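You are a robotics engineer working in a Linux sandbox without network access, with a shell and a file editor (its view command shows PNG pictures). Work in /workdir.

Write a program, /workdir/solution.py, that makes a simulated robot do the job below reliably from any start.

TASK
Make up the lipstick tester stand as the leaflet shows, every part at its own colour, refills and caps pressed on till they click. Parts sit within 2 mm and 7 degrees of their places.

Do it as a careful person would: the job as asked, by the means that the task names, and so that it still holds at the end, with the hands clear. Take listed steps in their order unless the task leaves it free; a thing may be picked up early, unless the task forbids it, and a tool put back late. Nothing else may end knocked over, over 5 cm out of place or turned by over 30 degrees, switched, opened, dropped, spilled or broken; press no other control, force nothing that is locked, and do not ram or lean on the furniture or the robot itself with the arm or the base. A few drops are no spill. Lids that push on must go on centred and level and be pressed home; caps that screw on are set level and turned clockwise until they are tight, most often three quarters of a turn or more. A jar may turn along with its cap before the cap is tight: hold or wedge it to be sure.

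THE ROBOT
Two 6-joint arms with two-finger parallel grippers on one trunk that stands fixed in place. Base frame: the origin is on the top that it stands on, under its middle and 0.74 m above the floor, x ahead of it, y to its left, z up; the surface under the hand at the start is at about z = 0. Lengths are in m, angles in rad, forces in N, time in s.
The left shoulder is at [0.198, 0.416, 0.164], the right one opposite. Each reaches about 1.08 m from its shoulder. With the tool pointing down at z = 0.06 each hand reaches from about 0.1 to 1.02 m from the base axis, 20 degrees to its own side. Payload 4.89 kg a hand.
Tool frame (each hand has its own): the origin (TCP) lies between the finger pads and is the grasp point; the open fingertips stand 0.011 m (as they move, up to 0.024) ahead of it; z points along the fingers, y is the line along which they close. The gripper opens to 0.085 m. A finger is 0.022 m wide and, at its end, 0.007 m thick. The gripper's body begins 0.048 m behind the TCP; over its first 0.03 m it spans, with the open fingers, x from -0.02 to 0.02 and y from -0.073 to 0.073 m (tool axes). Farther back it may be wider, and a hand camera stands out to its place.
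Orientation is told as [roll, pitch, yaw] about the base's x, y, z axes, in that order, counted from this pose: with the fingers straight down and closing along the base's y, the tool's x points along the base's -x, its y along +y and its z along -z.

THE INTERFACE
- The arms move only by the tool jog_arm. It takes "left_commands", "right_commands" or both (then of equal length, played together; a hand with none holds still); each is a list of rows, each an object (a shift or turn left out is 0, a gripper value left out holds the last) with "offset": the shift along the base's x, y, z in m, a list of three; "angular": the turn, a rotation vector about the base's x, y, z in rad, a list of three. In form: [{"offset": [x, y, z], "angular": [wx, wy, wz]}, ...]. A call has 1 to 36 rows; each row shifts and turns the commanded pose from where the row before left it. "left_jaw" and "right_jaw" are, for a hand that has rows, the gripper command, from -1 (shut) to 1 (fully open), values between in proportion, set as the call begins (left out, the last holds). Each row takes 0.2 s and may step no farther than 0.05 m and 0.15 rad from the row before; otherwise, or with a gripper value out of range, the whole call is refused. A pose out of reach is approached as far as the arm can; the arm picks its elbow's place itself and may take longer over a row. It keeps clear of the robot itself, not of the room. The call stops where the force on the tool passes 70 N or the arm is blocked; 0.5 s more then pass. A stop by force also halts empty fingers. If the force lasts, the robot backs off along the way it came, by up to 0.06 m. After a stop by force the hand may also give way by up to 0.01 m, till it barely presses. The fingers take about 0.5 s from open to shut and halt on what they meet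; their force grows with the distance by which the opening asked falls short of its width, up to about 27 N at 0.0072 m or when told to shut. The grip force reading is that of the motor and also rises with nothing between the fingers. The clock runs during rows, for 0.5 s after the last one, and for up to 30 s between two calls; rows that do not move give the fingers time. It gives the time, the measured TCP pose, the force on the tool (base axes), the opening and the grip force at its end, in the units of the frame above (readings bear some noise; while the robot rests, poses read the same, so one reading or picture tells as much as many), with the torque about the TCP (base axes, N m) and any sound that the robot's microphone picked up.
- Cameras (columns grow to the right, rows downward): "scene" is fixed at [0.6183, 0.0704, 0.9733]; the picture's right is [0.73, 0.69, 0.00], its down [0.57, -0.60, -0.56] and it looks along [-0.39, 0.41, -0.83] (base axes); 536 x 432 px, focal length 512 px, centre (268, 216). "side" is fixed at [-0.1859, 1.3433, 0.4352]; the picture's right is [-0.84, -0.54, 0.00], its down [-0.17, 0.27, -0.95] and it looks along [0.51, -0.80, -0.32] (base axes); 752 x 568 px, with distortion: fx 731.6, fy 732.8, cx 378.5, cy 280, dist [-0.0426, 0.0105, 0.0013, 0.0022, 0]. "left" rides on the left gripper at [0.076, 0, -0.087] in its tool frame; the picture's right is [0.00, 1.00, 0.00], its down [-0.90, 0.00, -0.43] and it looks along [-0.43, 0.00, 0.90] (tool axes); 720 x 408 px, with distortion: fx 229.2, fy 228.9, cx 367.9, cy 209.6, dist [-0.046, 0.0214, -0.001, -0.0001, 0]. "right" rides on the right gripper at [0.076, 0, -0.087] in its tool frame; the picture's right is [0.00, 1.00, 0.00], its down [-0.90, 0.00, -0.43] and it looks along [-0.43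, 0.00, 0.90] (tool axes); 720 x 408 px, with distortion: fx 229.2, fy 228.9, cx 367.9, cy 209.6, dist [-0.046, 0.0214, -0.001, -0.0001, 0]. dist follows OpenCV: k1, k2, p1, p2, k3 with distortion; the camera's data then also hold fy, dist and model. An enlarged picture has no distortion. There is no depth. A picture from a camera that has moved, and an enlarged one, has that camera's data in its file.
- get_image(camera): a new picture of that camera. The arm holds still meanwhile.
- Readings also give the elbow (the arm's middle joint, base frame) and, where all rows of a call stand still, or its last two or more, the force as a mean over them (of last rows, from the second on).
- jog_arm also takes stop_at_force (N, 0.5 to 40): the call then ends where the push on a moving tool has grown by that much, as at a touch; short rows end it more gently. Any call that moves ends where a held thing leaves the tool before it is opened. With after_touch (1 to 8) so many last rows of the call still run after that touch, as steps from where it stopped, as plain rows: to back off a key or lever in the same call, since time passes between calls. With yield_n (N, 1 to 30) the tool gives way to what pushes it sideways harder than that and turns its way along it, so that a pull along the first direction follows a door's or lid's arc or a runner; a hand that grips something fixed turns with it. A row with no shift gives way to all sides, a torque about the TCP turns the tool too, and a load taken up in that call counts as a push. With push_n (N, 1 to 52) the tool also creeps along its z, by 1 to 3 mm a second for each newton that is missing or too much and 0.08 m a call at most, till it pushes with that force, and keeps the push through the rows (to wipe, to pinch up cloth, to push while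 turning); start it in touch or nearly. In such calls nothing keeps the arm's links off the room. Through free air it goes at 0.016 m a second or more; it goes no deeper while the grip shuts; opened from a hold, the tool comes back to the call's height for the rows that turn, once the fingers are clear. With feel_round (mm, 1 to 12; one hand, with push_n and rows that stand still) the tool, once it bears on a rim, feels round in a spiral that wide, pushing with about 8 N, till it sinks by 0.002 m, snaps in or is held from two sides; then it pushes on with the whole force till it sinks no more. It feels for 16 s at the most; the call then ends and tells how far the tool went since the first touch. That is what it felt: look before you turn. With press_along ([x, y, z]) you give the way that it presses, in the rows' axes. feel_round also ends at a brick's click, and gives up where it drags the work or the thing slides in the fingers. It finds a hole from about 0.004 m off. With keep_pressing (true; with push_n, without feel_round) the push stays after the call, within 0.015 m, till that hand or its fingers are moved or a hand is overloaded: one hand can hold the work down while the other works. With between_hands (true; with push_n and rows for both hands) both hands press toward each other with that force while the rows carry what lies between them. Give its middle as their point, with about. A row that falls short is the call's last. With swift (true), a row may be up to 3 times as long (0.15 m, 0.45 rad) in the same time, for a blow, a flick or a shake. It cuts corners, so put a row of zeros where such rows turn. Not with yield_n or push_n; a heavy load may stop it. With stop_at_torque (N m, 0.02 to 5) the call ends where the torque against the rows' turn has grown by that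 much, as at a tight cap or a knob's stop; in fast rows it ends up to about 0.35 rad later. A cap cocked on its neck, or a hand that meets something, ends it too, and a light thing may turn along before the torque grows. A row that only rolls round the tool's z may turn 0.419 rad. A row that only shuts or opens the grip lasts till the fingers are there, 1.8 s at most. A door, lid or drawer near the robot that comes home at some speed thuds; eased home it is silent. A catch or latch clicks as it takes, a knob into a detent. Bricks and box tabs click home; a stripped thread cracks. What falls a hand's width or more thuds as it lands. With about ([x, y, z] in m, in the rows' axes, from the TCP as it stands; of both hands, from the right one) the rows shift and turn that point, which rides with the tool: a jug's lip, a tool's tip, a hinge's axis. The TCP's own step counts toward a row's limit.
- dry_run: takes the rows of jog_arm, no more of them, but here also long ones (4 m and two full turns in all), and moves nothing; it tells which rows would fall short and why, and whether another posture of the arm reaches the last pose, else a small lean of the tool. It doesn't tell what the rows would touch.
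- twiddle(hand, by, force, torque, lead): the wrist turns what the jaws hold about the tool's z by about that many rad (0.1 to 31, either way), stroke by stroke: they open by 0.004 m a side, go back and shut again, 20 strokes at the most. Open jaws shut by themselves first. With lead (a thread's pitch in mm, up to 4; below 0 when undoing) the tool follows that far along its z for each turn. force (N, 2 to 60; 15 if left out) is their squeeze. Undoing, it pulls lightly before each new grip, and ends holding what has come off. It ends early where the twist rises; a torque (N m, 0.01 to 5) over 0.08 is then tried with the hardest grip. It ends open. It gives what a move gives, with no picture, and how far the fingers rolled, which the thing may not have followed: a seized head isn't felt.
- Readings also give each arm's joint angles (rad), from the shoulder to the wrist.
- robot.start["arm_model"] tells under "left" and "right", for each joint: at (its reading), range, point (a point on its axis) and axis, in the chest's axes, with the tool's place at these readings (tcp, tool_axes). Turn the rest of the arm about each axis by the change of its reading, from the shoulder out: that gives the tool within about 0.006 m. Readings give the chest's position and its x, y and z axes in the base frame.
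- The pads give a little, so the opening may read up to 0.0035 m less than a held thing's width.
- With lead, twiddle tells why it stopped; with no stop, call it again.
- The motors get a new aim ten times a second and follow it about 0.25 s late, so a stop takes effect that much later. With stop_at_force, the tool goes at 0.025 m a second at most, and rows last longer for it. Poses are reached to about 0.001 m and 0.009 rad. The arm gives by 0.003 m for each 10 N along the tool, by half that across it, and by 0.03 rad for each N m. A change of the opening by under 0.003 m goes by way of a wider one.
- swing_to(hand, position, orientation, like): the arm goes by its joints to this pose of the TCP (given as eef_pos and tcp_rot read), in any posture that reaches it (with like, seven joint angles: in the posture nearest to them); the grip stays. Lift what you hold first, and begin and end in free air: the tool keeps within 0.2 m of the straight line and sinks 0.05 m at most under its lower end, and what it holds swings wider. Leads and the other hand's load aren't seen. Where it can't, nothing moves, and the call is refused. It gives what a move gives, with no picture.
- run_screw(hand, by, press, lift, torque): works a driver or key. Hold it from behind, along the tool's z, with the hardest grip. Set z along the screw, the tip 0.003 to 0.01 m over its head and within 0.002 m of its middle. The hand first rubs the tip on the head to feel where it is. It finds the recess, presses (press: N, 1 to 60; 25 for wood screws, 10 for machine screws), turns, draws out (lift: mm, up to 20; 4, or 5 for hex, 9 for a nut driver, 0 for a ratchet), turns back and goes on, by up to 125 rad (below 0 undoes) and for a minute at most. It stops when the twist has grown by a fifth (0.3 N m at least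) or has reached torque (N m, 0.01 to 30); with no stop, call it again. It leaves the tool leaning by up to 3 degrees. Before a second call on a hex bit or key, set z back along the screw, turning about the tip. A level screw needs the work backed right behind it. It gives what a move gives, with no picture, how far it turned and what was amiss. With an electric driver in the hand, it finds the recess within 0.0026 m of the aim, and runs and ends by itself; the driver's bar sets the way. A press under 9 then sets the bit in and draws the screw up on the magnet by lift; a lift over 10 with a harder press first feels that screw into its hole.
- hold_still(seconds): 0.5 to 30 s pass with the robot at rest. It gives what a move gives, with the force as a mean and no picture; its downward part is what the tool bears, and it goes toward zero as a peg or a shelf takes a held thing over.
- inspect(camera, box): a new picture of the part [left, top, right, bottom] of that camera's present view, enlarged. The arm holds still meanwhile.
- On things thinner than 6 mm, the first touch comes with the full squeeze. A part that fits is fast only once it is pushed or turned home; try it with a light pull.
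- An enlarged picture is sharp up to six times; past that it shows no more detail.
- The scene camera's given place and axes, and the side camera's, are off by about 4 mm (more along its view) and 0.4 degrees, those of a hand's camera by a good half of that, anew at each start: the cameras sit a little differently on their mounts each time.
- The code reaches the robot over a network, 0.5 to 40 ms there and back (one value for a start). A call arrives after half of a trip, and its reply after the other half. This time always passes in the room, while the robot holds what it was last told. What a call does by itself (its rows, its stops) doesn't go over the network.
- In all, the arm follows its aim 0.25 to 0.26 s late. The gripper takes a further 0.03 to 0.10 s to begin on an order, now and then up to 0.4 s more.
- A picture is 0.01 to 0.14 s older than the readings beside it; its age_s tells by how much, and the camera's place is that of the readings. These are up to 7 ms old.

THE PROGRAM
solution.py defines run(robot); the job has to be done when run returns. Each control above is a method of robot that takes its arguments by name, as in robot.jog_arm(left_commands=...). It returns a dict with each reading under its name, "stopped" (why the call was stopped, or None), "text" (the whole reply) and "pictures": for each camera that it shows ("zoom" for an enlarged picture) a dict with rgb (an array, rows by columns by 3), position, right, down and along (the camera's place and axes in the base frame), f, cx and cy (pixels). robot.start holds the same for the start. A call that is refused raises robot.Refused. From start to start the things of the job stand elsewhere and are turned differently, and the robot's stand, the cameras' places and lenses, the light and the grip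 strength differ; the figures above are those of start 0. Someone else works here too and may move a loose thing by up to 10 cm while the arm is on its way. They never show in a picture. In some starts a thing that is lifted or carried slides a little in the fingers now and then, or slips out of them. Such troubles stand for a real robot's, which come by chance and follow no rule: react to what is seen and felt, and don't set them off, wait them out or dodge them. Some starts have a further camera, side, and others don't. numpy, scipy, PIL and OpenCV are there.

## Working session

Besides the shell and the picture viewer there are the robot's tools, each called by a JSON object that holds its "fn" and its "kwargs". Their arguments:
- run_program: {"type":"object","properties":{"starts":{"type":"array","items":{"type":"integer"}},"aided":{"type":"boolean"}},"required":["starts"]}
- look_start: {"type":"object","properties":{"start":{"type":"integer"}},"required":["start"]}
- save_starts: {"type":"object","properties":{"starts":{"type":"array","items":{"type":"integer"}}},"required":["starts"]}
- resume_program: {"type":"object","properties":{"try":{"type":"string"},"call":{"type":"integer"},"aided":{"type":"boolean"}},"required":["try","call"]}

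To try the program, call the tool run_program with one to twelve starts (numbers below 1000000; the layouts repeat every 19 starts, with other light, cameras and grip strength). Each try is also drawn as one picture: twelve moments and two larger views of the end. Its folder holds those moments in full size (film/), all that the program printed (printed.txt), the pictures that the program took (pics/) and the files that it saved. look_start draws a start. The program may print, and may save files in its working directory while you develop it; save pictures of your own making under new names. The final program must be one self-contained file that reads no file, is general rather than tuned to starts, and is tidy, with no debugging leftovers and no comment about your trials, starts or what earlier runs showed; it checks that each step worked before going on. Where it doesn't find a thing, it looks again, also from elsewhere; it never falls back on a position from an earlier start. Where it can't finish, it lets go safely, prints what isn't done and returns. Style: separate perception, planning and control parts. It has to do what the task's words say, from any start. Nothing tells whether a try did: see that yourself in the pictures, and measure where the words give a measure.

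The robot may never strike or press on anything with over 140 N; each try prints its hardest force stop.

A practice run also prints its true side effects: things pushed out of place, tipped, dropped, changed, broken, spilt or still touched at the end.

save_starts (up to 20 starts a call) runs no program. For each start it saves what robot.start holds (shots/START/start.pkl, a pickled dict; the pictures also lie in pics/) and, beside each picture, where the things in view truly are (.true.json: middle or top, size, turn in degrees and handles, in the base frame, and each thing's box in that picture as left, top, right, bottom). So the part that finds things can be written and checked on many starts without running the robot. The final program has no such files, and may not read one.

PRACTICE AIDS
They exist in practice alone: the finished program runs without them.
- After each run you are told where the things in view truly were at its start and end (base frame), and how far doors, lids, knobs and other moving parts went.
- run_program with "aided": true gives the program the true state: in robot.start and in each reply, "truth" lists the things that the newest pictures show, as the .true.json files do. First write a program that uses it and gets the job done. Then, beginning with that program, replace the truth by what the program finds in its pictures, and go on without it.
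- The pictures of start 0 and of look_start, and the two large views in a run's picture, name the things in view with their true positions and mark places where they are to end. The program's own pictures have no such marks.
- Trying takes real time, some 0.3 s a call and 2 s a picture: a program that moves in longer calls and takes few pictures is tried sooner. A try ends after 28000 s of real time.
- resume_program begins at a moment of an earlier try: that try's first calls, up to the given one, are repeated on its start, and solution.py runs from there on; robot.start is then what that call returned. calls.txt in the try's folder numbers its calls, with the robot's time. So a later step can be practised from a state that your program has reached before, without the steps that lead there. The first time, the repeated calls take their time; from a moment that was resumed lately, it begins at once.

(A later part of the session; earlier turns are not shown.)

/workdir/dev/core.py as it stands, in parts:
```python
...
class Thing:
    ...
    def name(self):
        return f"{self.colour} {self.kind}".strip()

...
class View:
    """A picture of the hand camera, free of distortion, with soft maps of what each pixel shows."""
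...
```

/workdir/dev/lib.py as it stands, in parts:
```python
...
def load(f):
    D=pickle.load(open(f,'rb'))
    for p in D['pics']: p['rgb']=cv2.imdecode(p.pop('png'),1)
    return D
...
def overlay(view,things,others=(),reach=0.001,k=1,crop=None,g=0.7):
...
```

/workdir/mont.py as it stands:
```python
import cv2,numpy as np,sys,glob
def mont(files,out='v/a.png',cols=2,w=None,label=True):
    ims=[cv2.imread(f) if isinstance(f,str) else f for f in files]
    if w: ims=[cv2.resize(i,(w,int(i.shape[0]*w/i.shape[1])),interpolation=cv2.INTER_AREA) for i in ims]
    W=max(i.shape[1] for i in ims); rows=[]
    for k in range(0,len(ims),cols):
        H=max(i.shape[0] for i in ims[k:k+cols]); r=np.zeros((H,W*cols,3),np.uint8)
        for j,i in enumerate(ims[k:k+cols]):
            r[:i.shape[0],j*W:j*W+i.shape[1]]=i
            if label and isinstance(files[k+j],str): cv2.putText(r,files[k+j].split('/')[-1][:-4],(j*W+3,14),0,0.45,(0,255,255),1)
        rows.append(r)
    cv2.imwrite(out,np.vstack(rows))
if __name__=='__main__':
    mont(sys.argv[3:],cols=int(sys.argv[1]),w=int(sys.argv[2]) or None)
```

```bash
cd /workdir && cut -c1-220 runs/011_start2/log.txt | head -150
```

```text
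#37 0s   see_stand stand s0.98 d(0.0 0.3 0.0) a(0.0 0.0 0.0) err (0.3 0.0 0.0) tilt 0/0
#37 0s   see_stand stand s0.98 d(-0.8 -0.8 0.0) a(0.0 0.0 0.1) err (-0.5 -1.1 0.0) tilt 0/0
#37 0s   see_stand stand s0.92 d(-0.1 -0.5 0.0) a(0.0 0.0 -0.1) err (0.2 -0.8 0.0) tilt 0/0
#37 0s   first_survey cam (-1.2 0.6 2.5) (0.4 2.6 -1.3) | sign 0.65 err (0.3 -1.3 -0.0) tilt 0/0; pink cap 0.70 err (0.4 0.5 0.0) tilt 0/0; purple refill 0.60 err (0.5 -0.8 0.5) tilt 0/0; red cap 0.60 err (0.8 0.0 0.0) t
#37 0s take [('case', 'red')]
#37 0s   transfer c1.2 lean -10 doubt 0.0 direct True
#40 0s   see_loose red case s0.97 d(-0.1 -0.2 0.0) a(0.0 0.0 1.8) err (0.5 -0.0 0.0) tilt 0/0
#42 62s   jog {'stop_at_force': 4} (339.9 791.1 52.2) F (0.0 0.0 -0.2) w40.0   
#43 64s   jog {'stop_at_force': 4} (340.7 790.7 43.9) F (-0.4 -0.4 0.3) w40.0   
#46 0s   see_held red case s0.96 d(0.1 0.1 0.0) a(0.0 0.0 0.0) err (0.7 -0.1 -0.1) tilt 0/0
#46 0s fit 
#49 0s   see_held red case s0.95 d(0.2 0.2 -0.0) a(0.0 0.0 0.0) err (0.0 -0.1 -0.1) tilt 0/0
#49 0s   see_stand stand s0.98 d(0.0 0.2 0.0) a(0.0 0.0 -0.0) err (-0.1 -0.3 0.0) tilt 0/0
#52 0s   see_held red case s0.90 d(-0.0 0.2 -0.0) a(0.0 0.0 0.0) err (-0.0 -0.5 0.3) tilt 0/0
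#52 0s   see_stand stand s0.97 d(0.3 -0.0 0.0) a(0.0 0.0 0.0) err (0.2 -0.3 0.0) tilt 0/0
#52 0s press_home 
#54 85s   jog {'stop_at_force': 5} (166.2 602.0 56.1) F (0.0 0.9 -0.1) w21.6  stopped in row 20 (left hand): the force on the tool changed by as muc ['stopped in row 20 (left hand)']
#54 85s let_go 
#58 0s   see_stand stand s0.97 d(-0.2 -0.3 0.0) a(0.0 0.0 -0.0) err (-0.1 -0.5 0.0) tilt 0/0
#58 0s   see_seated ('case', 'red') -0.6
#58 0s take [('case', 'orange')]
#58 0s   transfer c1.1 lean -10 doubt 0.0 direct True
#61 0s   see_loose orange case s0.86 d(-0.9 -0.2 0.0) a(0.0 0.0 -1.6) err (0.1 -0.7 0.0) tilt 0/0
#63 97s   jog {'stop_at_force': 4} (339.3 611.6 51.5) F (-0.2 -0.5 -0.3) w39.8   
#64 98s   jog {'stop_at_force': 4} (338.4 610.7 43.7) F (0.8 0.2 0.1) w39.8   
#67 0s   see_held orange case s0.93 d(-0.1 -0.4 -0.0) a(0.0 0.0 0.0) err (-1.0 -0.2 -0.2) tilt 0/1
#67 0s fit 
#69 0s   see_held orange case s0.94 d(0.0 0.3 0.0) a(0.0 0.0 0.0) err (-0.6 0.0 -0.6) tilt 0/1
#69 0s   see_stand stand s0.92 d(0.1 0.2 0.0) a(0.0 0.0 -0.0) err (0.0 -0.3 0.0) tilt 0/0
#72 0s   see_held orange case s0.95 d(-0.0 -0.1 -0.0) a(0.0 0.0 0.0) err (-0.5 -0.4 -0.1) tilt 0/1
#72 0s   see_stand stand s0.93 d(0.1 0.0 0.0) a(0.0 0.0 0.2) err (0.1 -0.3 0.0) tilt 0/0
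#72 0s press_home 
#74 111s   jog {'stop_at_force': 5} (194.7 636.9 67.6) F (-0.3 -0.8 0.4) w21.9  stopped in row 7 (left hand): the force on the tool changed by as much ['stopped in row 7 (left hand)']
#75 114s   jog {'stop_at_force': 7} (195.2 636.7 55.8) F (-0.3 -0.6 0.3) w21.9  stopped in row 15 (left hand): the force on the tool changed by as muc ['stopped in row 15 (left hand)']
#75 114s let_go 
#79 0s   see_stand stand s0.93 d(0.0 -0.0 0.0) a(0.0 0.0 -0.1) err (0.1 -0.3 0.0) tilt 0/0
#79 0s   see_seated ('case', 'orange') -0.5
#79 0s take [('case', 'pink')]
#79 0s   transfer c1.2 lean 0 doubt 0.0 direct True
#82 0s   see_loose pink case s0.57 d(-0.9 -0.2 0.0) a(0.0 0.0 1.5) err (-0.4 -0.4 0.0) tilt 0/0
#84 127s   jog {'stop_at_force': 4} (339.9 894.6 50.0) F (0.5 0.1 0.5) w40.2   
#85 128s   jog {'stop_at_force': 4} (339.1 895.2 41.6) F (0.0 -0.1 0.6) w40.2   
#88 0s   see_held pink case s0.57 d(0.3 0.0 0.0) a(0.0 0.0 0.0) err (0.3 0.0 -0.6) tilt 0/0
#88 0s fit 
#90 0s   see_held pink case s0.95 d(-0.3 0.2 -0.0) a(0.0 0.0 0.0) err (0.2 0.0 -0.1) tilt 0/0
#90 0s   see_stand stand s0.98 d(-0.2 0.0 0.0) a(0.0 0.0 -0.0) err (-0.1 -0.3 0.0) tilt 0/0
#93 0s   see_held pink case s0.95 d(0.0 0.0 0.0) a(0.0 0.0 0.0) err (0.1 0.3 0.5) tilt 0/1
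#93 0s   see_stand stand s0.95 d(-0.3 -0.3 0.0) a(0.0 0.0 -0.0) err (-0.3 -0.6 0.0) tilt 0/0
#93 0s press_home 
#95 145s   jog {'stop_at_force': 5} (224.5 669.5 53.9) F (-0.4 0.4 0.5) w21.9  stopped in row 20 (left hand): the force on the tool changed by as muc ['stopped in row 20 (left hand)']
#95 145s let_go 
#99 0s   see_stand stand s0.98 d(0.2 0.1 0.0) a(0.0 0.0 0.0) err (-0.1 -0.5 0.0) tilt 0/0
#99 0s   see_seated ('case', 'pink') -0.5
#99 0s take [('case', 'purple')]
#99 0s   transfer c0.5 lean 0 doubt 0.0 direct True
#102 0s   see_loose purple case s0.56 d(-0.4 0.5 0.0) a(0.0 0.0 1.0) err (0.4 0.7 0.0) tilt 0/0
#104 157s   jog {'stop_at_force': 4} (252.2 798.9 49.4) F (0.1 0.0 -0.2) w39.4   
#105 158s   jog {'stop_at_force': 4} (252.6 800.1 42.4) F (-0.4 0.4 -0.7) w39.4   
#108 0s   see_held purple case s0.62 d(0.6 1.3 -1.8) a(-1.3 0.7 -0.0) err (1.1 1.6 -2.1) tilt 1/0
#108 0s fit 
#110 0s   see_held purple case s0.91 d(-0.2 -0.3 -0.0) a(0.0 0.0 0.0) err (0.7 1.6 -2.1) tilt 0/2
#110 0s   see_stand stand s0.91 d(-0.0 -0.0 0.0) a(0.0 0.0 0.1) err (-0.1 -0.5 0.0) tilt 0/0
#113 0s   see_held purple case s0.86 d(-0.0 -0.0 -0.0) a(0.0 0.0 0.0) err (0.8 1.1 -1.6) tilt 0/2
#113 0s   see_stand stand s0.87 d(0.1 0.2 0.0) a(0.0 0.0 -0.2) err (-0.1 -0.3 0.0) tilt 0/0
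#113 0s press_home 
#115 173s   jog {'stop_at_force': 5} (253.8 703.3 54.5) F (0.9 0.6 0.2) w21.9  stopped in row 22 (left hand): the force on the tool changed by as muc ['stopped in row 22 (left hand)']
#115 173s let_go 
#119 0s   see_stand stand s0.89 d(-0.1 0.2 0.0) a(0.0 0.0 0.1) err (-0.2 -0.2 0.0) tilt 0/0
#119 0s   see_seated ('case', 'purple') -0.2
#119 0s take [('refill', 'red')]
#119 0s   transfer c1.6 lean -10 doubt 0.0 direct True
#123 0s   see_loose red refill s0.87 d(0.5 0.0 0.0) a(0.0 0.0 0.0) err (0.7 0.3 0.5) tilt 0/0
#125 191s   jog {'stop_at_force': 4} (162.3 220.8 57.2) F (-1.1 0.0 -0.7) w33.7   
#126 192s   jog {'stop_at_force': 4} (161.7 220.8 49.2) F (-0.8 0.5 -0.7) w33.7   
#129 0s   see_held red refill s0.73 d(-0.3 -0.3 0.0) a(0.0 0.0 0.0) err (0.4 -0.0 0.0) tilt 0/1
#129 0s fit 
#132 0s   see_held red refill s0.76 d(0.1 0.3 -0.0) a(0.0 0.0 0.0) err (0.3 0.3 -0.2) tilt 0/1
#132 0s   see_stand stand s0.94 d(0.1 -0.1 0.0) a(0.0 0.0 -0.0) err (-0.1 -0.3 0.0) tilt 0/0
#135 0s   see_held red refill s0.71 d(0.2 0.1 -0.0) a(0.0 0.0 0.0) err (0.5 -0.1 0.0) tilt 0/1
#135 0s   see_stand stand s0.92 d(0.4 -0.1 0.0) a(0.0 0.0 0.0) err (0.2 -0.4 0.0) tilt 0/0
#135 0s press_home 
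#137 217s   jog {'stop_at_force': 5} (166.0 599.7 77.2) F (-0.1 -0.4 0.4) w16.0 snap stopped in row 26 (left hand): the force on the tool changed by as muc ['stopped in row 26 (left hand)']
#137 217s let_go 
#141 0s   see_stand stand s0.94 d(-0.1 -0.1 0.0) a(0.0 0.0 0.0) err (0.1 -0.5 0.0) tilt 0/0
#141 0s   see_seated ('refill', 'red') 0.6
#141 0s take [('refill', 'orange')]
#141 0s   transfer c1.7 lean -20 doubt 0.0 direct True
#144 0s   see_loose orange refill s0.87 d(0.3 0.1 0.0) a(0.0 0.0 0.0) err (-0.3 -0.1 0.5) tilt 0/0
#146 230s   jog {'stop_at_force': 4} (261.0 344.3 58.1) F (-0.2 0.7 0.1) w34.3   
#147 232s   jog {'stop_at_force': 4} (259.8 347.3 50.5) F (-0.1 -0.3 0.1) w34.3   
#150 0s   see_held orange refill s0.64 d(-0.1 -0.3 0.0) a(0.0 0.0 0.0) err (0.4 -0.2 0.2) tilt 0/0
#150 0s fit 
#152 0s   see_held orange refill s0.63 d(-1.7 -1.0 -2.1) a(0.4 -0.7 0.0) err (-1.7 -0.9 -2.5) tilt 1/0
#152 0s   see_stand stand s0.95 d(-0.2 0.5 0.0) a(0.0 0.0 -0.0) err (-0.1 -0.1 0.0) tilt 0/0
#155 0s   see_held orange refill s0.65 d(0.1 -0.1 -0.0) a(0.0 0.0 0.0) err (-0.9 -1.1 -2.1) tilt 0/1
#155 0s   see_stand stand s0.94 d(0.2 -0.1 0.0) a(0.0 0.0 -0.0) err (0.1 -0.1 0.0) tilt 0/0
#155 0s press_home 
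#157 250s   jog {'stop_at_force': 5} (199.0 638.5 79.1) F (-0.8 -1.5 -0.3) w15.5 snap stopped in row 27 (left hand): the force on the tool changed by as muc ['stopped in row 27 (left hand)']
#157 250s let_go 
#161 0s   see_stand stand s0.97 d(-0.1 -0.1 0.0) a(0.0 0.0 -0.0) err (-0.0 -0.2 0.0) tilt 0/0
#161 0s   see_seated ('refill', 'orange') -1.0
#161 0s take [('refill', 'pink')]
#161 0s   transfer c1.3 lean 10 doubt 0.0 direct True
#164 0s   see_loose pink refill s0.76 d(0.3 0.1 0.0) a(0.0 0.0 0.0) err (-0.2 -0.3 0.5) tilt 0/0
#166 264s   jog {'stop_at_force': 4} (262.4 188.8 57.5) F (-0.6 0.1 0.1) w34.1   
#167 266s   jog {'stop_at_force': 4} (263.4 188.3 49.7) F (-0.4 -0.1 0.4) w34.1   
#170 0s   see_held pink refill s0.53 d(-0.1 0.2 -0.0) a(0.0 0.0 0.0) err (-0.4 -0.3 -0.5) tilt 0/0
#170 0s fit 
#172 0s   see_held pink refill s0.68 d(0.0 -0.3 -0.0) a(0.0 0.0 0.0) err (0.3 -1.1 -0.5) tilt 0/0
#172 0s   see_stand stand s0.98 d(0.0 -0.2 0.0) a(0.0 0.0 0.0) err (-0.0 -0.4 0.0) tilt 0/0
#175 0s   see_held pink refill s0.66 d(0.0 0.0 0.0) a(0.0 0.0 0.0) err (-0.1 0.0 0.2) tilt 0/0
#175 0s   see_stand stand s0.94 d(-0.1 0.1 0.0) a(0.0 0.0 0.0) err (-0.2 -0.3 0.0) tilt 0/0
#175 0s press_home 
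#177 283s   jog {'stop_at_force': 5} (224.6 672.0 77.6) F (0.0 -0.6 1.2) w16.2 snap stopped in row 27 (left hand): the force on the tool changed by as muc ['stopped in row 27 (left hand)']
#177 283s let_go 
#181 0s   see_stand stand s0.98 d(0.1 0.1 0.0) a(0.0 0.0 0.0) err (-0.0 -0.2 0.0) tilt 0/0
#181 0s   see_seated ('refill', 'pink') 0.1
#181 0s take [('refill', 'purple')]
#181 0s   transfer c0.3 lean 0 doubt 0.0 direct True
#184 0s   see_loose purple refill s0.75 d(-0.4 0.7 0.0) a(0.0 0.0 0.0) err (0.0 -0.1 0.5) tilt 0/0
#186 296s   jog {'stop_at_force': 4} (326.7 382.9 55.9) F (-0.2 -0.3 0.8) w34.3   
#187 298s   jog {'stop_at_force': 4} (326.6 382.8 47.3) F (-0.3 -0.1 -0.5) w34.3   
#190 0s   see_held purple refill s0.62 d(0.2 0.1 -0.0) a(0.0 0.0 0.0) err (-0.8 -0.4 -0.1) tilt 0/0
#190 0s fit 
#192 0s   see_held purple refill s0.71 d(-0.2 -0.2 0.0) a(0.0 0.0 0.0) err (-0.8 -0.5 -0.5) tilt 0/1
#192 0s   see_stand stand s0.87 d(-0.1 -0.2 0.0) a(0.0 0.0 0.1) err (-0.1 -0.4 0.0) tilt 0/0
#195 0s   see_held purple refill s0.76 d(0.0 -0.1 -0.0) a(0.0 0.0 0.0) err (-0.2 -0.7 0.3) tilt 0/0
#195 0s   see_stand stand s0.87 d(0.1 -0.1 0.0) a(0.0 0.0 -0.1) err (-0.0 -0.5 0.0) tilt 0/0
#195 0s press_home 
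#197 314s   jog {'stop_at_force': 5} (254.7 704.5 74.9) F (-0.1 0.4 0.6) w16.2 snap stopped in row 26 (left hand): the force on the tool changed by as muc ['stopped in row 26 (left hand)']
#197 314s let_go 
#201 0s   see_stand stand s0.87 d(-0.3 0.0 0.0) a(0.0 0.0 0.0) err (-0.3 -0.5 0.0) tilt 0/0
#201 0s   see_seated ('refill', 'purple') 0.7
#201 0s take [('cap', 'red')]
#201 0s   transfer c1.1 lean -10 doubt 0.0 direct True
#204 0s   see_loose red cap s0.88 d(-0.7 -0.1 0.0) a(0.0 0.0 0.0) err (0.1 -0.0 0.0) tilt 0/0
#206 326s   jog {'stop_at_force': 4} (400.0 757.7 51.8) F (-0.3 0.2 -0.1) w39.7   
#207 328s   jog {'stop_at_force': 4} (400.4 758.7 44.3) F (1.3 -0.2 0.4) w39.7   
#210 0s   see_held red cap s0.90 d(-0.1 0.1 0.0) a(0.0 0.0 0.0) err (-0.1 0.3 -0.5) tilt 0/0
#210 0s fit 
#212 0s   see_held red cap s0.76 d(0.1 0.3 -0.0) a(0.0 0.0 0.0) err (-0.2 0.3 -0.2) tilt 0/0
#212 0s   see_stand stand s0.87 d(0.2 0.4 0.0) a(0.0 0.0 -0.1) err (-0.1 -0.1 0.0) tilt 0/0
#215 0s   see_held red cap s0.78 d(-0.0 -0.0 0.0) a(0.0 0.0 0.0) err (0.6 0.0 0.1) tilt 0/0
#215 0s   see_stand stand s0.87 d(0.1 -0.0 0.0) a(0.0 0.0 0.0) err (-0.0 -0.1 0.0) tilt 0/0
#215 0s press_home 
#217 348s   jog {'stop_at_force': 5} (165.3 602.0 102.6) F (-0.1 0.2 -0.2) w21.1   
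#218 351s   jog {'stop_at_force': 5} (165.6 602.4 95.5) F (0.5 -0.3 1.5) w21.1  stopped in row 11 (left hand): the force on the tool changed by as muc ['stopped in row 11 (left hand)']
#219 353s   jog {'stop_at_force': 7} (165.7 602.4 95.5) F (-0.2 0.1 2.7) w21.1  stopped in row 4 (left hand): the force on the tool changed by as much ['stopped in row 4 (left hand)']
#220 355s   jog {'stop_at_force': 9} (165.2 602.3 94.3) F (-0.2 -0.7 1.0) w21.1 snap stopped in row 7 (left hand): the force on the tool changed by as much ['stopped in row 7 (left hand)']
#220 355s let_go 
```

```bash
cd /workdir && cut -c1-700 runs/011_start9/log.txt; cut -c1-700 runs/011_start11/log.txt; tail -5 runs/011_start9/calls.txt | cut -c1-600
```

```text
#32 40s   jog {} (678.2 369.2 316.5) F (0.2 -0.9 1.5) w82.7  stopped in row 22 (left hand): the force on the tool passed its limit  ['stops so far', 'stopped in row 22 (left hand)']
#32 40s TROUBLE the arm did not get where it was sent
#32 40s end cpu 6
#32 39s   jog {} (679.5 327.9 317.1) F (-1.1 -0.4 0.1) w81.1  stopped in row 22 (left hand): the force on the tool passed its limit  ['stops so far', 'stopped in row 22 (left hand)']
#32 39s TROUBLE the arm did not get where it was sent
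#32 39s end cpu 5
28 28.2 s jog_arm
29 28.3 s get_image
30 30.0 s jog_arm
31 30.1 s get_image
32 40.1 s jog_arm
```

View /workdir/runs/011_start9/film.png

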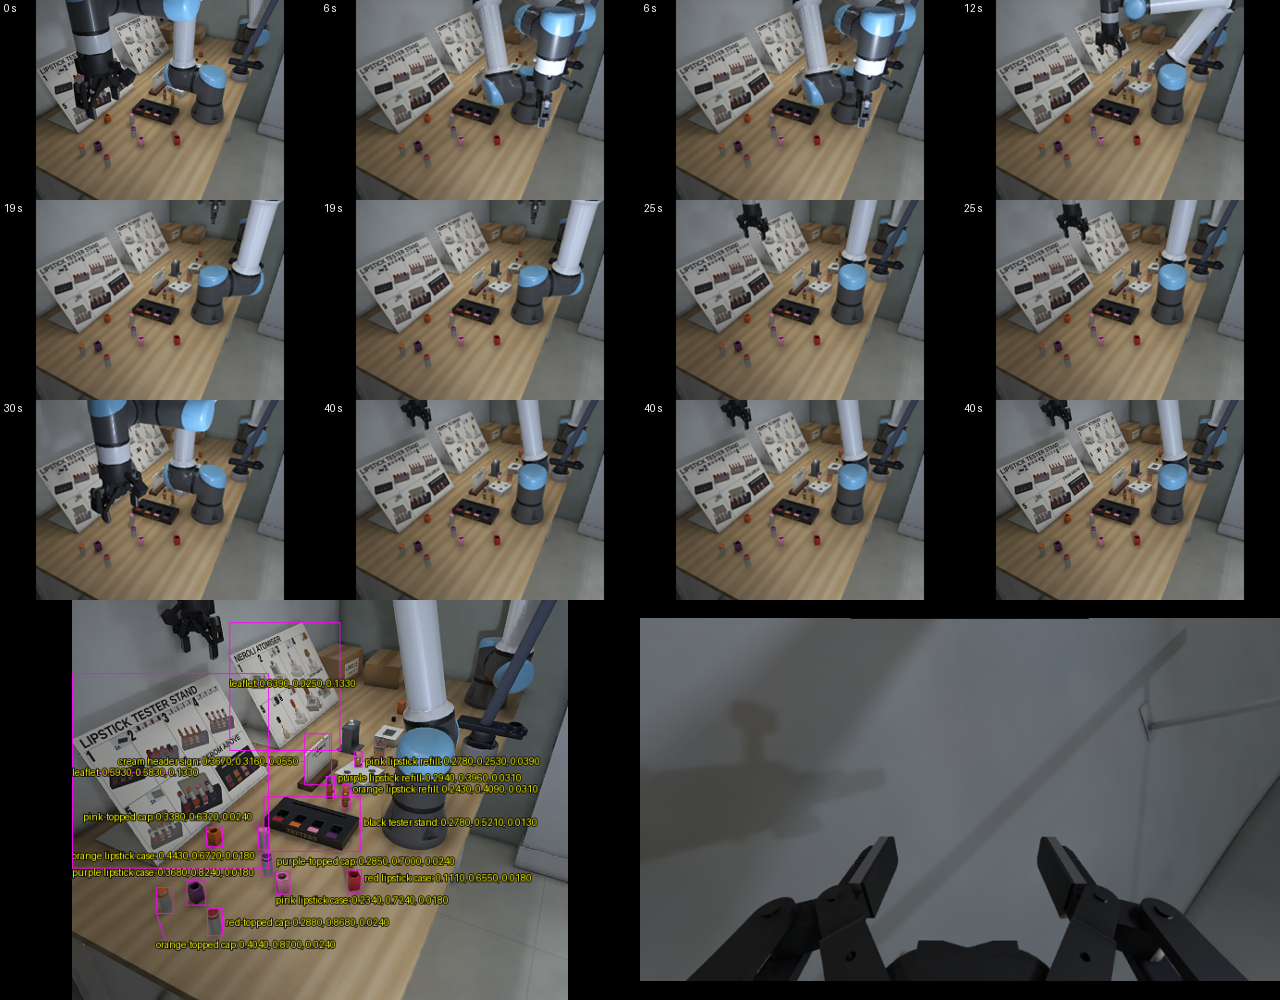

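```bash
cd /workdir && cut -c1-200 runs/011_start2/log.txt | tail -n +150 | sed 's/stopped in row \([0-9]*\).*/STOP\1/' | grep -v see_stand
```

```text
#220 355s let_go 
#224 0s   see_seated ('cap', 'red') -0.2
#224 0s take [('cap', 'orange')]
#224 0s   transfer c0.3 lean 0 doubt 0.0 direct True
#227 0s   see_loose orange cap s0.86 d(-0.8 -0.4 0.0) a(0.0 0.0 0.0) err (0.1 0.0 0.0) tilt 0/0
#229 367s   jog {'stop_at_force': 4} (366.8 718.3 49.8) F (-0.1 0.5 -0.4) w38.7   
#230 368s   jog {'stop_at_force': 4} (366.8 718.1 41.7) F (0.8 0.0 0.5) w38.7   
#233 0s   see_held orange cap s0.78 d(0.1 -0.1 0.0) a(0.0 0.0 0.0) err (0.4 0.0 0.1) tilt 0/0
#233 0s fit 
#235 0s   see_held orange cap s0.86 d(0.0 0.1 -0.0) a(0.0 0.0 0.0) err (0.1 0.4 0.1) tilt 0/0
#238 0s   see_held orange cap s0.88 d(-0.0 -0.0 -0.0) a(0.0 0.0 0.0) err (-0.1 0.4 0.4) tilt 0/0
#238 0s press_home 
#240 387s   jog {'stop_at_force': 5} (193.3 634.3 100.7) F (-0.5 -0.8 0.1) w20.9   
#241 389s   jog {'stop_at_force': 5} (193.3 634.7 93.2) F (-0.1 -0.5 0.6) w20.9  STOP10
#242 390s   jog {'stop_at_force': 7} (193.8 634.4 93.0) F (-0.6 0.7 2.2) w20.9  STOP5
#243 392s   jog {'stop_at_force': 9} (193.1 634.4 92.3) F (-0.2 0.0 0.0) w20.9 snap STOP6
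#243 392s let_go 
#247 0s   see_seated ('cap', 'orange') -0.4
#247 0s take [('cap', 'pink')]
#247 0s   transfer c2.3 lean -20 doubt 0.0 direct True
#251 0s   see_loose pink cap s0.88 d(-0.3 0.1 0.0) a(0.0 0.0 0.0) err (0.1 0.6 0.0) tilt 0/0
#253 409s   jog {'stop_at_force': 4} (462.3 633.6 51.7) F (0.4 0.2 0.2) w39.1   
#254 411s   jog {'stop_at_force': 4} (464.8 635.5 44.5) F (0.0 0.5 0.4) w39.1   
#257 0s   see_held pink cap s0.86 d(-0.1 0.1 0.0) a(0.0 0.0 0.0) err (-0.2 -0.2 -0.3) tilt 0/0
#257 0s fit 
#260 0s   see_held pink cap s0.92 d(-0.0 0.2 -0.0) a(0.0 0.0 0.0) err (-0.4 -0.1 0.2) tilt 0/0
#263 0s   see_held pink cap s0.90 d(0.0 -0.1 0.0) a(0.0 0.0 0.0) err (0.3 0.0 -0.6) tilt 0/0
#263 0s press_home 
#265 434s   jog {'stop_at_force': 5} (226.5 673.9 103.4) F (0.6 -0.3 -0.5) w20.9   
#266 436s   jog {'stop_at_force': 5} (226.5 673.7 95.7) F (-0.8 0.4 1.7) w20.9  STOP11
#267 438s   jog {'stop_at_force': 7} (226.7 674.2 95.6) F (-0.2 0.1 2.3) w20.9  STOP5
#268 440s   jog {'stop_at_force': 9} (226.2 673.8 94.7) F (0.5 0.2 1.5) w20.9 snap STOP6
#268 440s let_go 
#272 0s   see_seated ('cap', 'pink') 0.0
#272 0s take [('cap', 'purple')]
#272 0s   transfer c0.5 lean 0 doubt 0.0 direct True
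#275 0s   see_loose purple cap s0.83 d(-0.8 -0.1 0.0) a(0.0 0.0 0.0) err (0.2 0.6 0.0) tilt 0/0
#277 455s   jog {'stop_at_force': 4} (417.1 685.5 49.6) F (0.1 0.1 -0.3) w38.8   
#278 456s   jog {'stop_at_force': 4} (416.9 685.6 41.6) F (0.9 0.1 -0.2) w38.8   
#281 0s   see_held purple cap s0.93 d(-0.2 -0.1 0.0) a(0.0 0.0 0.0) err (-0.3 0.4 -0.4) tilt 0/0
#281 0s fit 
#283 0s   see_held purple cap s0.89 d(-0.1 -0.2 -0.0) a(0.0 0.0 0.0) err (-0.2 0.1 0.2) tilt 0/0
#286 0s   see_held purple cap s0.90 d(-0.0 -0.0 -0.0) a(0.0 0.0 0.0) err (-0.7 0.1 0.0) tilt 0/0
#286 0s press_home 
#288 473s   jog {'stop_at_force': 5} (254.3 703.5 101.0) F (-0.9 0.3 0.1) w21.3   
#289 476s   jog {'stop_at_force': 5} (254.6 704.1 93.0) F (-0.1 0.2 0.1) w21.3  STOP10
#290 477s   jog {'stop_at_force': 7} (254.7 704.6 92.9) F (-1.1 -0.5 2.1) w21.3  STOP4
#291 479s   jog {'stop_at_force': 9} (254.3 704.2 91.7) F (0.3 -0.9 1.3) w21.3 snap STOP7
#291 479s let_go 
#295 0s   see_seated ('cap', 'purple') 1.4
#295 0s take [('sign', '')]
#295 0s   transfer c0.8 lean 0 doubt 0.0 direct True
#298 0s   see_loose sign s0.57 d(-0.9 3.9 0.0) a(0.0 0.0 -0.1) err (-0.5 2.6 -0.0) tilt 0/0
#300 492s   jog {'stop_at_force': 4} (405.7 320.7 110.6) F (-0.3 0.4 0.0) w21.9   
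#301 494s   jog {'stop_at_force': 4} (405.5 320.7 102.3) F (-0.5 0.3 0.2) w21.9   
#304 0s   see_held sign s0.73 d(0.2 -2.8 -0.0) a(0.0 0.0 0.0) err (0.2 -0.2 0.3) tilt 0/0
#304 0s fit 
#307 0s   see_held sign s0.62 d(7.6 8.7 -1.7) a(4.7 -4.1 -0.0) err (7.4 9.2 -1.2) tilt 6/0
#309 0s   see_held sign s0.50 d(-6.3 -7.3 4.7) a(-2.6 2.2 0.0) err (1.6 1.1 2.1) tilt 3/6
#311 0s   see_held sign s0.52 d(0.1 0.0 -0.0) a(0.0 0.0 0.0) err (1.0 1.1 2.2) tilt 0/3
#314 0s   see_held sign s0.58 d(4.7 5.6 -8.4) a(8.3 -7.1 -0.0) err (6.3 6.6 -6.5) tilt 11/3
#316 0s   see_held sign s0.44 d(-0.1 -0.2 -0.0) a(0.0 0.0 0.0) err (4.7 5.6 -8.5) tilt 0/13
#319 0s   see_held sign s0.38 d(0.8 0.7 -0.0) a(0.0 0.0 0.0) err (5.6 6.6 -8.7) tilt 0/14
#319 0s press_home 
#321 524s   jog {'stop_at_force': 5} (176.5 687.5 122.3) F (-0.1 0.7 0.9) w3.7  STOP14
#322 526s   jog {'stop_at_force': 7} (176.4 687.5 122.3) F (-0.2 -0.6 1.0) w3.7  STOP4
#323 527s   jog {'stop_at_force': 9} (176.3 687.7 122.3) F (-0.7 -0.9 0.1) w3.7  STOP5
#324 529s   jog {'stop_at_force': 11} (176.4 687.9 122.3) F (0.1 -1.5 1.8) w3.7  STOP5
#325 530s   jog {'stop_at_force': 13} (176.8 687.6 122.1) F (0.3 -1.3 1.6) w3.7  STOP7
#326 532s   jog {'stop_at_force': 15} (176.8 687.8 122.1) F (0.2 -0.1 1.4) w3.7  STOP6
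#326 532s let_go 
#330 0s   see_seated ('sign', '') 3.5
#330 0s TROUBLE the part is not home
#331 537s search [('sign', '')]
#369 0s TROUBLE a part is not to be seen
#370 592s search [('sign', '')]
#408 0s TROUBLE a part is not to be seen
#409 656s search [('sign', '')]
#447 0s take [('sign', '')]
#447 0s   transfer cinf
#447 0s TROUBLE there is no way to take the part
#448 720s search [('sign', '')]
#449 726s   jog {} (694.7 471.3 302.2) F (-4.0 -0.4 1.9) w30.1  STOP21
#449 726s TROUBLE the arm did not get where it was sent
#450 726s search [('sign', '')]
#451 728s   jog {} (703.1 465.0 345.2) F (-1.4 0.1 1.4) w30.1  STOP8
#451 728s TROUBLE the arm did not get where it was sent
#452 730s search [('sign', '')]
#453 731s   jog {} (711.5 460.0 342.4) F (-0.3 -1.0 1.7) w30.1  STOP4
#453 731s TROUBLE the arm did not get where it was sent
#454 732s end cpu 28
```

```bash
cd /workdir && cat dev/lib.py; python - <<'E'
import pickle
d=pickle.load(open('runs/011_start2/rec.pkl','rb'))
for i in (52,53,136,216,217):
    n,k,r=d['calls'][i]
    print(n,{a:b for a,b in k.items() if 'commands' not in a}); print(r['text'][:1500]); print(list(r))
    print()
E
ls -la runs/011_start2
```

```text
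import sys,pickle,cv2,glob,numpy as np
sys.path.insert(0,'/workdir')
from mont import mont
np.set_printoptions(precision=4,suppress=True,linewidth=170)
def load(f):
    D=pickle.load(open(f,'rb'))
    for p in D['pics']: p['rgb']=cv2.imdecode(p.pop('png'),1)
    return D
def survey(s): return load(sorted(glob.glob(f'/workdir/runs/*_start{s}/survey.pkl'))[-1])
def bgr(p,g=1.): return (255*(p['rgb'][...,::-1]/255.)**g).astype('u1')
def views_of(D,pics=None):
    from core import Camera,View
    P=pics or [p for p in D['pics'][4:] if p['cam']=='left']
    cam=Camera(P[0],P[0]['tool']); V=[View(p,p['tool'],p['w'],cam) for p in P]; cam.balance(V); return cam,V
def tname(t): return {'case':'%s lipstick case','cap':'%s-topped cap','refill':'%s lipstick refill','sign':'%scream header sign','stand':'%sblack tester stand'}[t.kind]%t.colour
def overlay(view,things,others=(),reach=0.001,k=1,crop=None,g=0.7):
    from core import Edges,carry
    im=cv2.resize((255*(view.rgb[...,::-1]/255.)**g).astype('u1'),None,fx=k,fy=k,interpolation=cv2.INTER_CUBIC); allp=[]
    for t in things:
        e=Edges(t,view,reach,[o for o in others if o is not t]); P=view.project(carry(t.pose,e.points)); er=e.errors(t.pose); allp.append(view.project(t.corners))
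        for p,w,r in zip(P,e.weights/e.trust,er):
            cv2.circle(im,tuple(np.int32(((p+.5)*k-.5)*16)),16,(0,255,0) if w>.4 and abs(r)<2 else (0,0,255),-1,cv2.LINE_AA,4)
    if crop:
        c=(np.concatenate(allp).min(0)+np.concatenate(allp).max(0))/2*k; x,y=np.clip(c-np.array(crop)/2,0,np.maximum(0,np.array(im.shape[1::-1])-crop)).astype(int); im=im[y:y+crop[1],x:x+crop[0]]
    return im
def perceive(s):
    import core as c
    D=survey(s); cam,V=views_of(D); stand,cols=c.find_stand(V)
    stand=c.calibrate(cam,stand,c.best_views(V,stand.middle,6))
    rack=c.find_rack(V); return D,cam,V,stand,cols,c.find_parts(V,[stand],[stand]+[rack]*bool(rack)),c.find_sign(V)
def draw_map(H,table,truth=None,things=()):
    import core as c
    im=cv2.applyColorMap(np.uint8(np.clip(H/0.13,0,1)*255),cv2.COLORMAP_JET); im[H==0]=(0,0,0); im[(H==0)&table]=(70,70,70)
    for n,t in (truth or {}).items():
        P=c.carry(c.standing(t['centre'],np.radians(t['yaw'])),c.square(t['size'][0]/2,t['size'][1]/2)); cv2.polylines(im,[np.int32(c.TABLE_GRID.cells(P))],True,(255,255,255),1)
    return cv2.rotate(im,cv2.ROTATE_90_COUNTERCLOCKWISE)[:,::-1]
jog_arm {}
time: 80.8
left_eef_pos: [0.1664, 0.6013, 0.0726]
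left_tcp_rot: [0.005, -0.176, -2.288]
left_force: [-0.8, 0.1, -0.1]
left_torque: [0.01, 0.0, 0.0]
left_gripper_width: 0.0216
left_gripper_force: 42.0
left_joint angles: [-1.574, -0.546, 0.0, 2.66, 1.977, 1.682, 2.431]
left_elbow: [0.0672, 0.1992, 0.5275]
right_eef_pos: [0.5058, -0.0237, 0.8832]
right_tcp_rot: [1.569, -0.822, -1.073]
right_force: [-0.8, -0.4, -0.4]
right_torque: [0.01, 0.0, 0.01]
right_gripper_width: 0.0851
right_gripper_force: 0.1
right_joint angles: [0.503, -0.002, 0.0, 1.054, 2.623, 1.576, 0.749]
right_elbow: [0.056, -0.4121, 0.5905]
left joints allow a turn about the tool's z of: [5.411, -0.524]
chest position: [0.0002, -0.0001, 0.1641]
chest axes: [[1.0, 0.0, 0.0], [0.0, 1.0, 0.0], [0.0, 0.0, 1.0]]
['stopped', 'text', 'time', 'left_eef_pos', 'left_tcp_rot', 'left_force', 'left_torque', 'left_gripper_width', 'left_gripper_force', 'left_joint angles', 'left_elbow', 'right_eef_pos', 'right_tcp_rot', 'right_force', 'right_torque', 'right_gripper_width', 'right_gripper_force', 'right_joint angles', 'right_elbow', "left joints allow a turn about the tool's z of", 'chest position', 'chest axes', 'truth', 'pictures']

jog_arm {'stop_at_force': 5}
time: 85.3
left_eef_pos: [0.1662, 0.602, 0.0561]
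left_tcp_rot: [-0.003, -0.178, -2.286]
left_force: [0.0, 0.9, -0.1]
left_torque: [0.01, 0.04, 0.02]
left_gripper_width: 0.0216
left_gripper_force: 41.5
left_joint angles: [-1.567, -0.496, 0.0, 2.695, 2.066, 1.688, 2.438]
left_elbow: [0.0636, 0.2168, 0.5376]
right_eef_pos: [0.5058, -0.0237, 0.8832]
right_tcp_rot: [1.569, -0.822, -1.073]
right_force: [0.9, -1.4, -0.1]
right_torque: [-0.01, -0.03, -0.01]
right_gripper_width: 0.0851
right_gripper_force: 0.1
right_joint angles: [0.503, -0.002, 0.0, 1.054, 2.621, 1.576, 0.749]
right_elbow: [0.056, -0.4121, 0.5905]
left joints allow a turn about the tool's z of: [5.411, -0.524]
chest position: [0.0002, -0.0001, 0.1641]
chest axes: [[1.0, 0.0, 0.0], [0.0, 1.0, 0.0], [0.0, 0.0, 1.0]]
stopped in row 20 (left hand): the force on the tool changed by as much as was asked; the commanded pose now lies on the row's line, as far along as the tool got
['stopped', 'text', 'time', 'left_eef_pos', 'left_tcp_rot', 'left_force', 'left_torque', 'left_gripper_width', 'left_gripper_force', 'left_joint angles', 'left_elbow', 'right_eef_pos', 'right_tcp_rot', 'right_force', 'right_torque', 'right_gripper_width', 'right_gripper_force', 'right_joint angles', 'right_elbow', "left joints allow a turn about the tool's z of", 'chest position', 'chest axes', 'stopped in row 20 (left hand)', 'truth', 'pictures']

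jog_arm {'stop_at_force': 5}
time: 217.2
left_eef_pos: [0.166, 0.5997, 0.0772]
left_tcp_rot: [0.0, -0.175, -3.072]
left_force: [-0.1, -0.4, 0.4]
left_torque: [-0.04, -0.01, 0.01]
left_gripper_width: 0.016
left_gripper_force: 41.4
left_joint angles: [-1.497, -0.628, 0.0, 2.705, 2.049, 1.744, 1.717]
left_elbow: [0.0491, 0.1697, 0.5097]
right_eef_pos: [0.5058, -0.0238, 0.8832]
right_tcp_rot: [1.569, -0.822, -1.073]
right_force: [-0.6, -0.5, -0.3]
right_torque: [-0.02, -0.02, 0.0]
right_gripper_width: 0.0851
right_gripper_force: 0.1
right_joint angles: [0.503, -0.003, 0.0, 1.054, 2.621, 1.576, 0.749]
right_elbow: [0.056, -0.4121, 0.5905]
left joints allow a turn about the tool's z of: [4.712, -1.222]
chest position: [0.0002, -0.0001, 0.1641]
chest axes: [[1.0, 0.0, 0.0], [0.0, 1.0, 0.0], [0.0, 0.0, 1.0]]
heard: snap
stopped in row 26 (left hand): the force on the tool changed by as much as was asked; the commanded pose now lies on the row's line, as far along as the tool got
['stopped', 'text', 'time', 'left_eef_pos', 'left_tcp_rot', 'left_force', 'left_torque', 'left_gripper_width', 'left_gripper_force', 'left_joint angles', 'left_elbow', 'right_eef_pos', 'right_tcp_rot', 'right_force', 'right_torque', 'right_gripper_width', 'right_gripper_force', 'right_joint angles', 'right_elbow', "left joints allow a turn about the tool's z of", 'chest position', 'chest axes', 'heard', 'stopped in row 26 (left hand)', 'truth', 'pictures']

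jog_arm {'stop_at_force': 5}
time: 348.5
left_eef_pos: [0.1653, 0.602, 0.1026]
left_tcp_rot: [-0.003, -0.18, -2.29]
left_force: [-0.1, 0.2, -0.2]
left_torque: [0.05, -0.04, 0.0]
left_gripper_width: 0.0211
left_gripper_force: 42.0
left_joint angles: [-1.567, -0.609, 0.0, 2.595, 1.852, 1.691, 2.435]
left_elbow: [0.0662, 0.1787, 0.5136]
right_eef_pos: [0.5058, -0.0238, 0.8832]
right_tcp_rot: [1.569, -0.822, -1.073]
right_force: [0.4, -0.2, 0.0]
right_torque: [0.01, -0.02, -0.02]
right_gripper_width: 0.0851
right_gripper_force: 0.0
right_joint angles: [0.503, -0.003, 0.0, 1.056, 2.621, 1.576, 0.749]
right_elbow: [0.056, -0.4121, 0.5905]
left joints allow a turn about the tool's z of: [5.411, -0.524]
chest position: [0.0002, -0.0001, 0.1641]
chest axes: [[1.0, 0.0, 0.0], [0.0, 1.0, 0.0], [0.0, 0.0, 1.0]]
['stopped', 'text', 'time', 'left_eef_pos', 'left_tcp_rot', 'left_force', 'left_torque', 'left_gripper_width', 'left_gripper_force', 'left_joint angles', 'left_elbow', 'right_eef_pos', 'right_tcp_rot', 'right_force', 'right_torque', 'right_gripper_width', 'right_gripper_force', 'right_joint angles', 'right_elbow', "left joints allow a turn about the tool's z of", 'chest position', 'chest axes', 'truth', 'pictures']

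jog_arm {'stop_at_force': 5}
time: 351.3
left_eef_pos: [0.1656, 0.6024, 0.0955]
left_tcp_rot: [-0.003, -0.18, -2.29]
left_force: [0.5, -0.3, 1.5]
left_torque: [0.01, 0.0, -0.02]
left_gripper_width: 0.0211
left_gripper_force: 41.5
left_joint angles: [-1.567, -0.593, 0.0, 2.611, 1.885, 1.691, 2.435]
left_elbow: [0.0644, 0.1814, 0.5152]
right_eef_pos: [0.5058, -0.0238, 0.8832]
right_tcp_rot: [1.569, -0.822, -1.073]
right_force: [-0.5, 0.8, 0.1]
right_torque: [0.0, 0.02, 0.02]
right_gripper_width: 0.0851
right_gripper_force: 0.0
right_joint angles: [0.503, -0.003, 0.0, 1.056, 2.621, 1.576, 0.749]
right_elbow: [0.056, -0.4121, 0.5905]
left joints allow a turn about the tool's z of: [5.411, -0.524]
chest position: [0.0002, -0.0001, 0.1641]
chest axes: [[1.0, 0.0, 0.0], [0.0, 1.0, 0.0], [0.0, 0.0, 1.0]]
stopped in row 11 (left hand): the force on the tool changed by as much as was asked; the commanded pose now lies on the row's line, as far along as the tool got
['stopped', 'text', 'time', 'left_eef_pos', 'left_tcp_rot', 'left_force', 'left_torque', 'left_gripper_width', 'left_gripper_force', 'left_joint angles', 'left_elbow', 'right_eef_pos', 'right_tcp_rot', 'right_force', 'right_torque', 'right_gripper_width', 'right_gripper_force', 'right_joint angles', 'right_elbow', "left joints allow a turn about the tool's z of", 'chest position', 'chest axes', 'stopped in row 11 (left hand)', 'truth', 'pictures']

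total 23480
drwxr-xr-x  4 agent agent     4096 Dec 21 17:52 .
drwxr-xr-x 31 agent agent     4096 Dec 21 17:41 ..
-rw-r--r--  1 agent agent     9046 Jan  1  1970 calls.txt
drwxr-xr-x  2 agent agent     4096 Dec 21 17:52 film
-rw-r--r--  1 agent agent  1310597 Jan  1  1970 film.png
-rw-r--r--  1 agent agent    21172 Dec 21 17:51 log.txt
drwxr-xr-x  2 agent agent    12288 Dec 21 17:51 pics
-rw-r--r--  1 agent agent      564 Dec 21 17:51 printed.txt
-rw-r--r--  1 agent agent 22570998 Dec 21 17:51 rec.pkl
-rw-r--r--  1 agent agent    92461 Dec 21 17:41 solution.py
```

```bash
cd /workdir && cat mont.py; cat > dev/rl.py <<'E'
import sys,pickle,cv2,glob,numpy as np
sys.path.insert(0,'/workdir'); sys.path.insert(0,'/workdir/dev')
import core as c
from lib import overlay,tname,mont
def unplain(x):
    if isinstance(x,tuple) and len(x)==2 and x[0] in('Thing','Scene') and isinstance(x[1],dict):
        f={k:unplain(v) for k,v in x[1].items()}; o=object.__new__(getattr(c,x[0])); o.__dict__.update(f); return o
    if isinstance(x,dict): return {k:unplain(v) for k,v in x.items()}
    return type(x)(unplain(v) for v in x) if isinstance(x,(list,tuple)) else x
class Run:
    def __init__(s,name):
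        d=pickle.load(open(glob.glob(f'/workdir/runs/{name}*/rec.pkl')[0] if not name[-1].isdigit() else f'/workdir/runs/{name}/rec.pkl','rb')); s.calls,s.start=d['calls'],d['start']; s.events=unplain(d['events'])
    def pic(s,n,cam=None):
        P=s.calls[n-1][2]['pictures']; p=dict(P[cam] if cam else list(P.values())[0]); p['rgb']=cv2.imdecode(p['rgb'],1); return p
    def view(s,e):
        cam=object.__new__(c.Camera); cam.__dict__.update(e[4][2]); return c.View(s.pic(e[1]),e[4][0],e[4][1],cam)
    def ev(s,name,n=None): return [e for e in s.events if e[0]==name and (n is None or e[1]==n)]
E
cd dev && python - <<'E'
from rl import *
R=Run('011_start2')
ims=[]
for n in (298,304,307,311):
    e=[e for e in R.events if e[1]==n][0]; v=R.view(e)
    ims.append(cv2.resize(overlay(v,[e[3]]),(640,363)))
cv2.imwrite('/workdir/v/a.png',np.vstack([np.hstack(ims[:2]),np.hstack(ims[2:])]))
E
```

```text
import cv2,numpy as np,sys,glob
def mont(files,out='v/a.png',cols=2,w=None,label=True):
    ims=[cv2.imread(f) if isinstance(f,str) else f for f in files]
    if w: ims=[cv2.resize(i,(w,int(i.shape[0]*w/i.shape[1])),interpolation=cv2.INTER_AREA) for i in ims]
    W=max(i.shape[1] for i in ims); rows=[]
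    for k in range(0,len(ims),cols):
        H=max(i.shape[0] for i in ims[k:k+cols]); r=np.zeros((H,W*cols,3),np.uint8)
        for j,i in enumerate(ims[k:k+cols]):
            r[:i.shape[0],j*W:j*W+i.shape[1]]=i
            if label and isinstance(files[k+j],str): cv2.putText(r,files[k+j].split('/')[-1][:-4],(j*W+3,14),0,0.45,(0,255,255),1)
        rows.append(r)
    cv2.imwrite(out,np.vstack(rows))
if __name__=='__main__':
    mont(sys.argv[3:],cols=int(sys.argv[1]),w=int(sys.argv[2]) or None)
```

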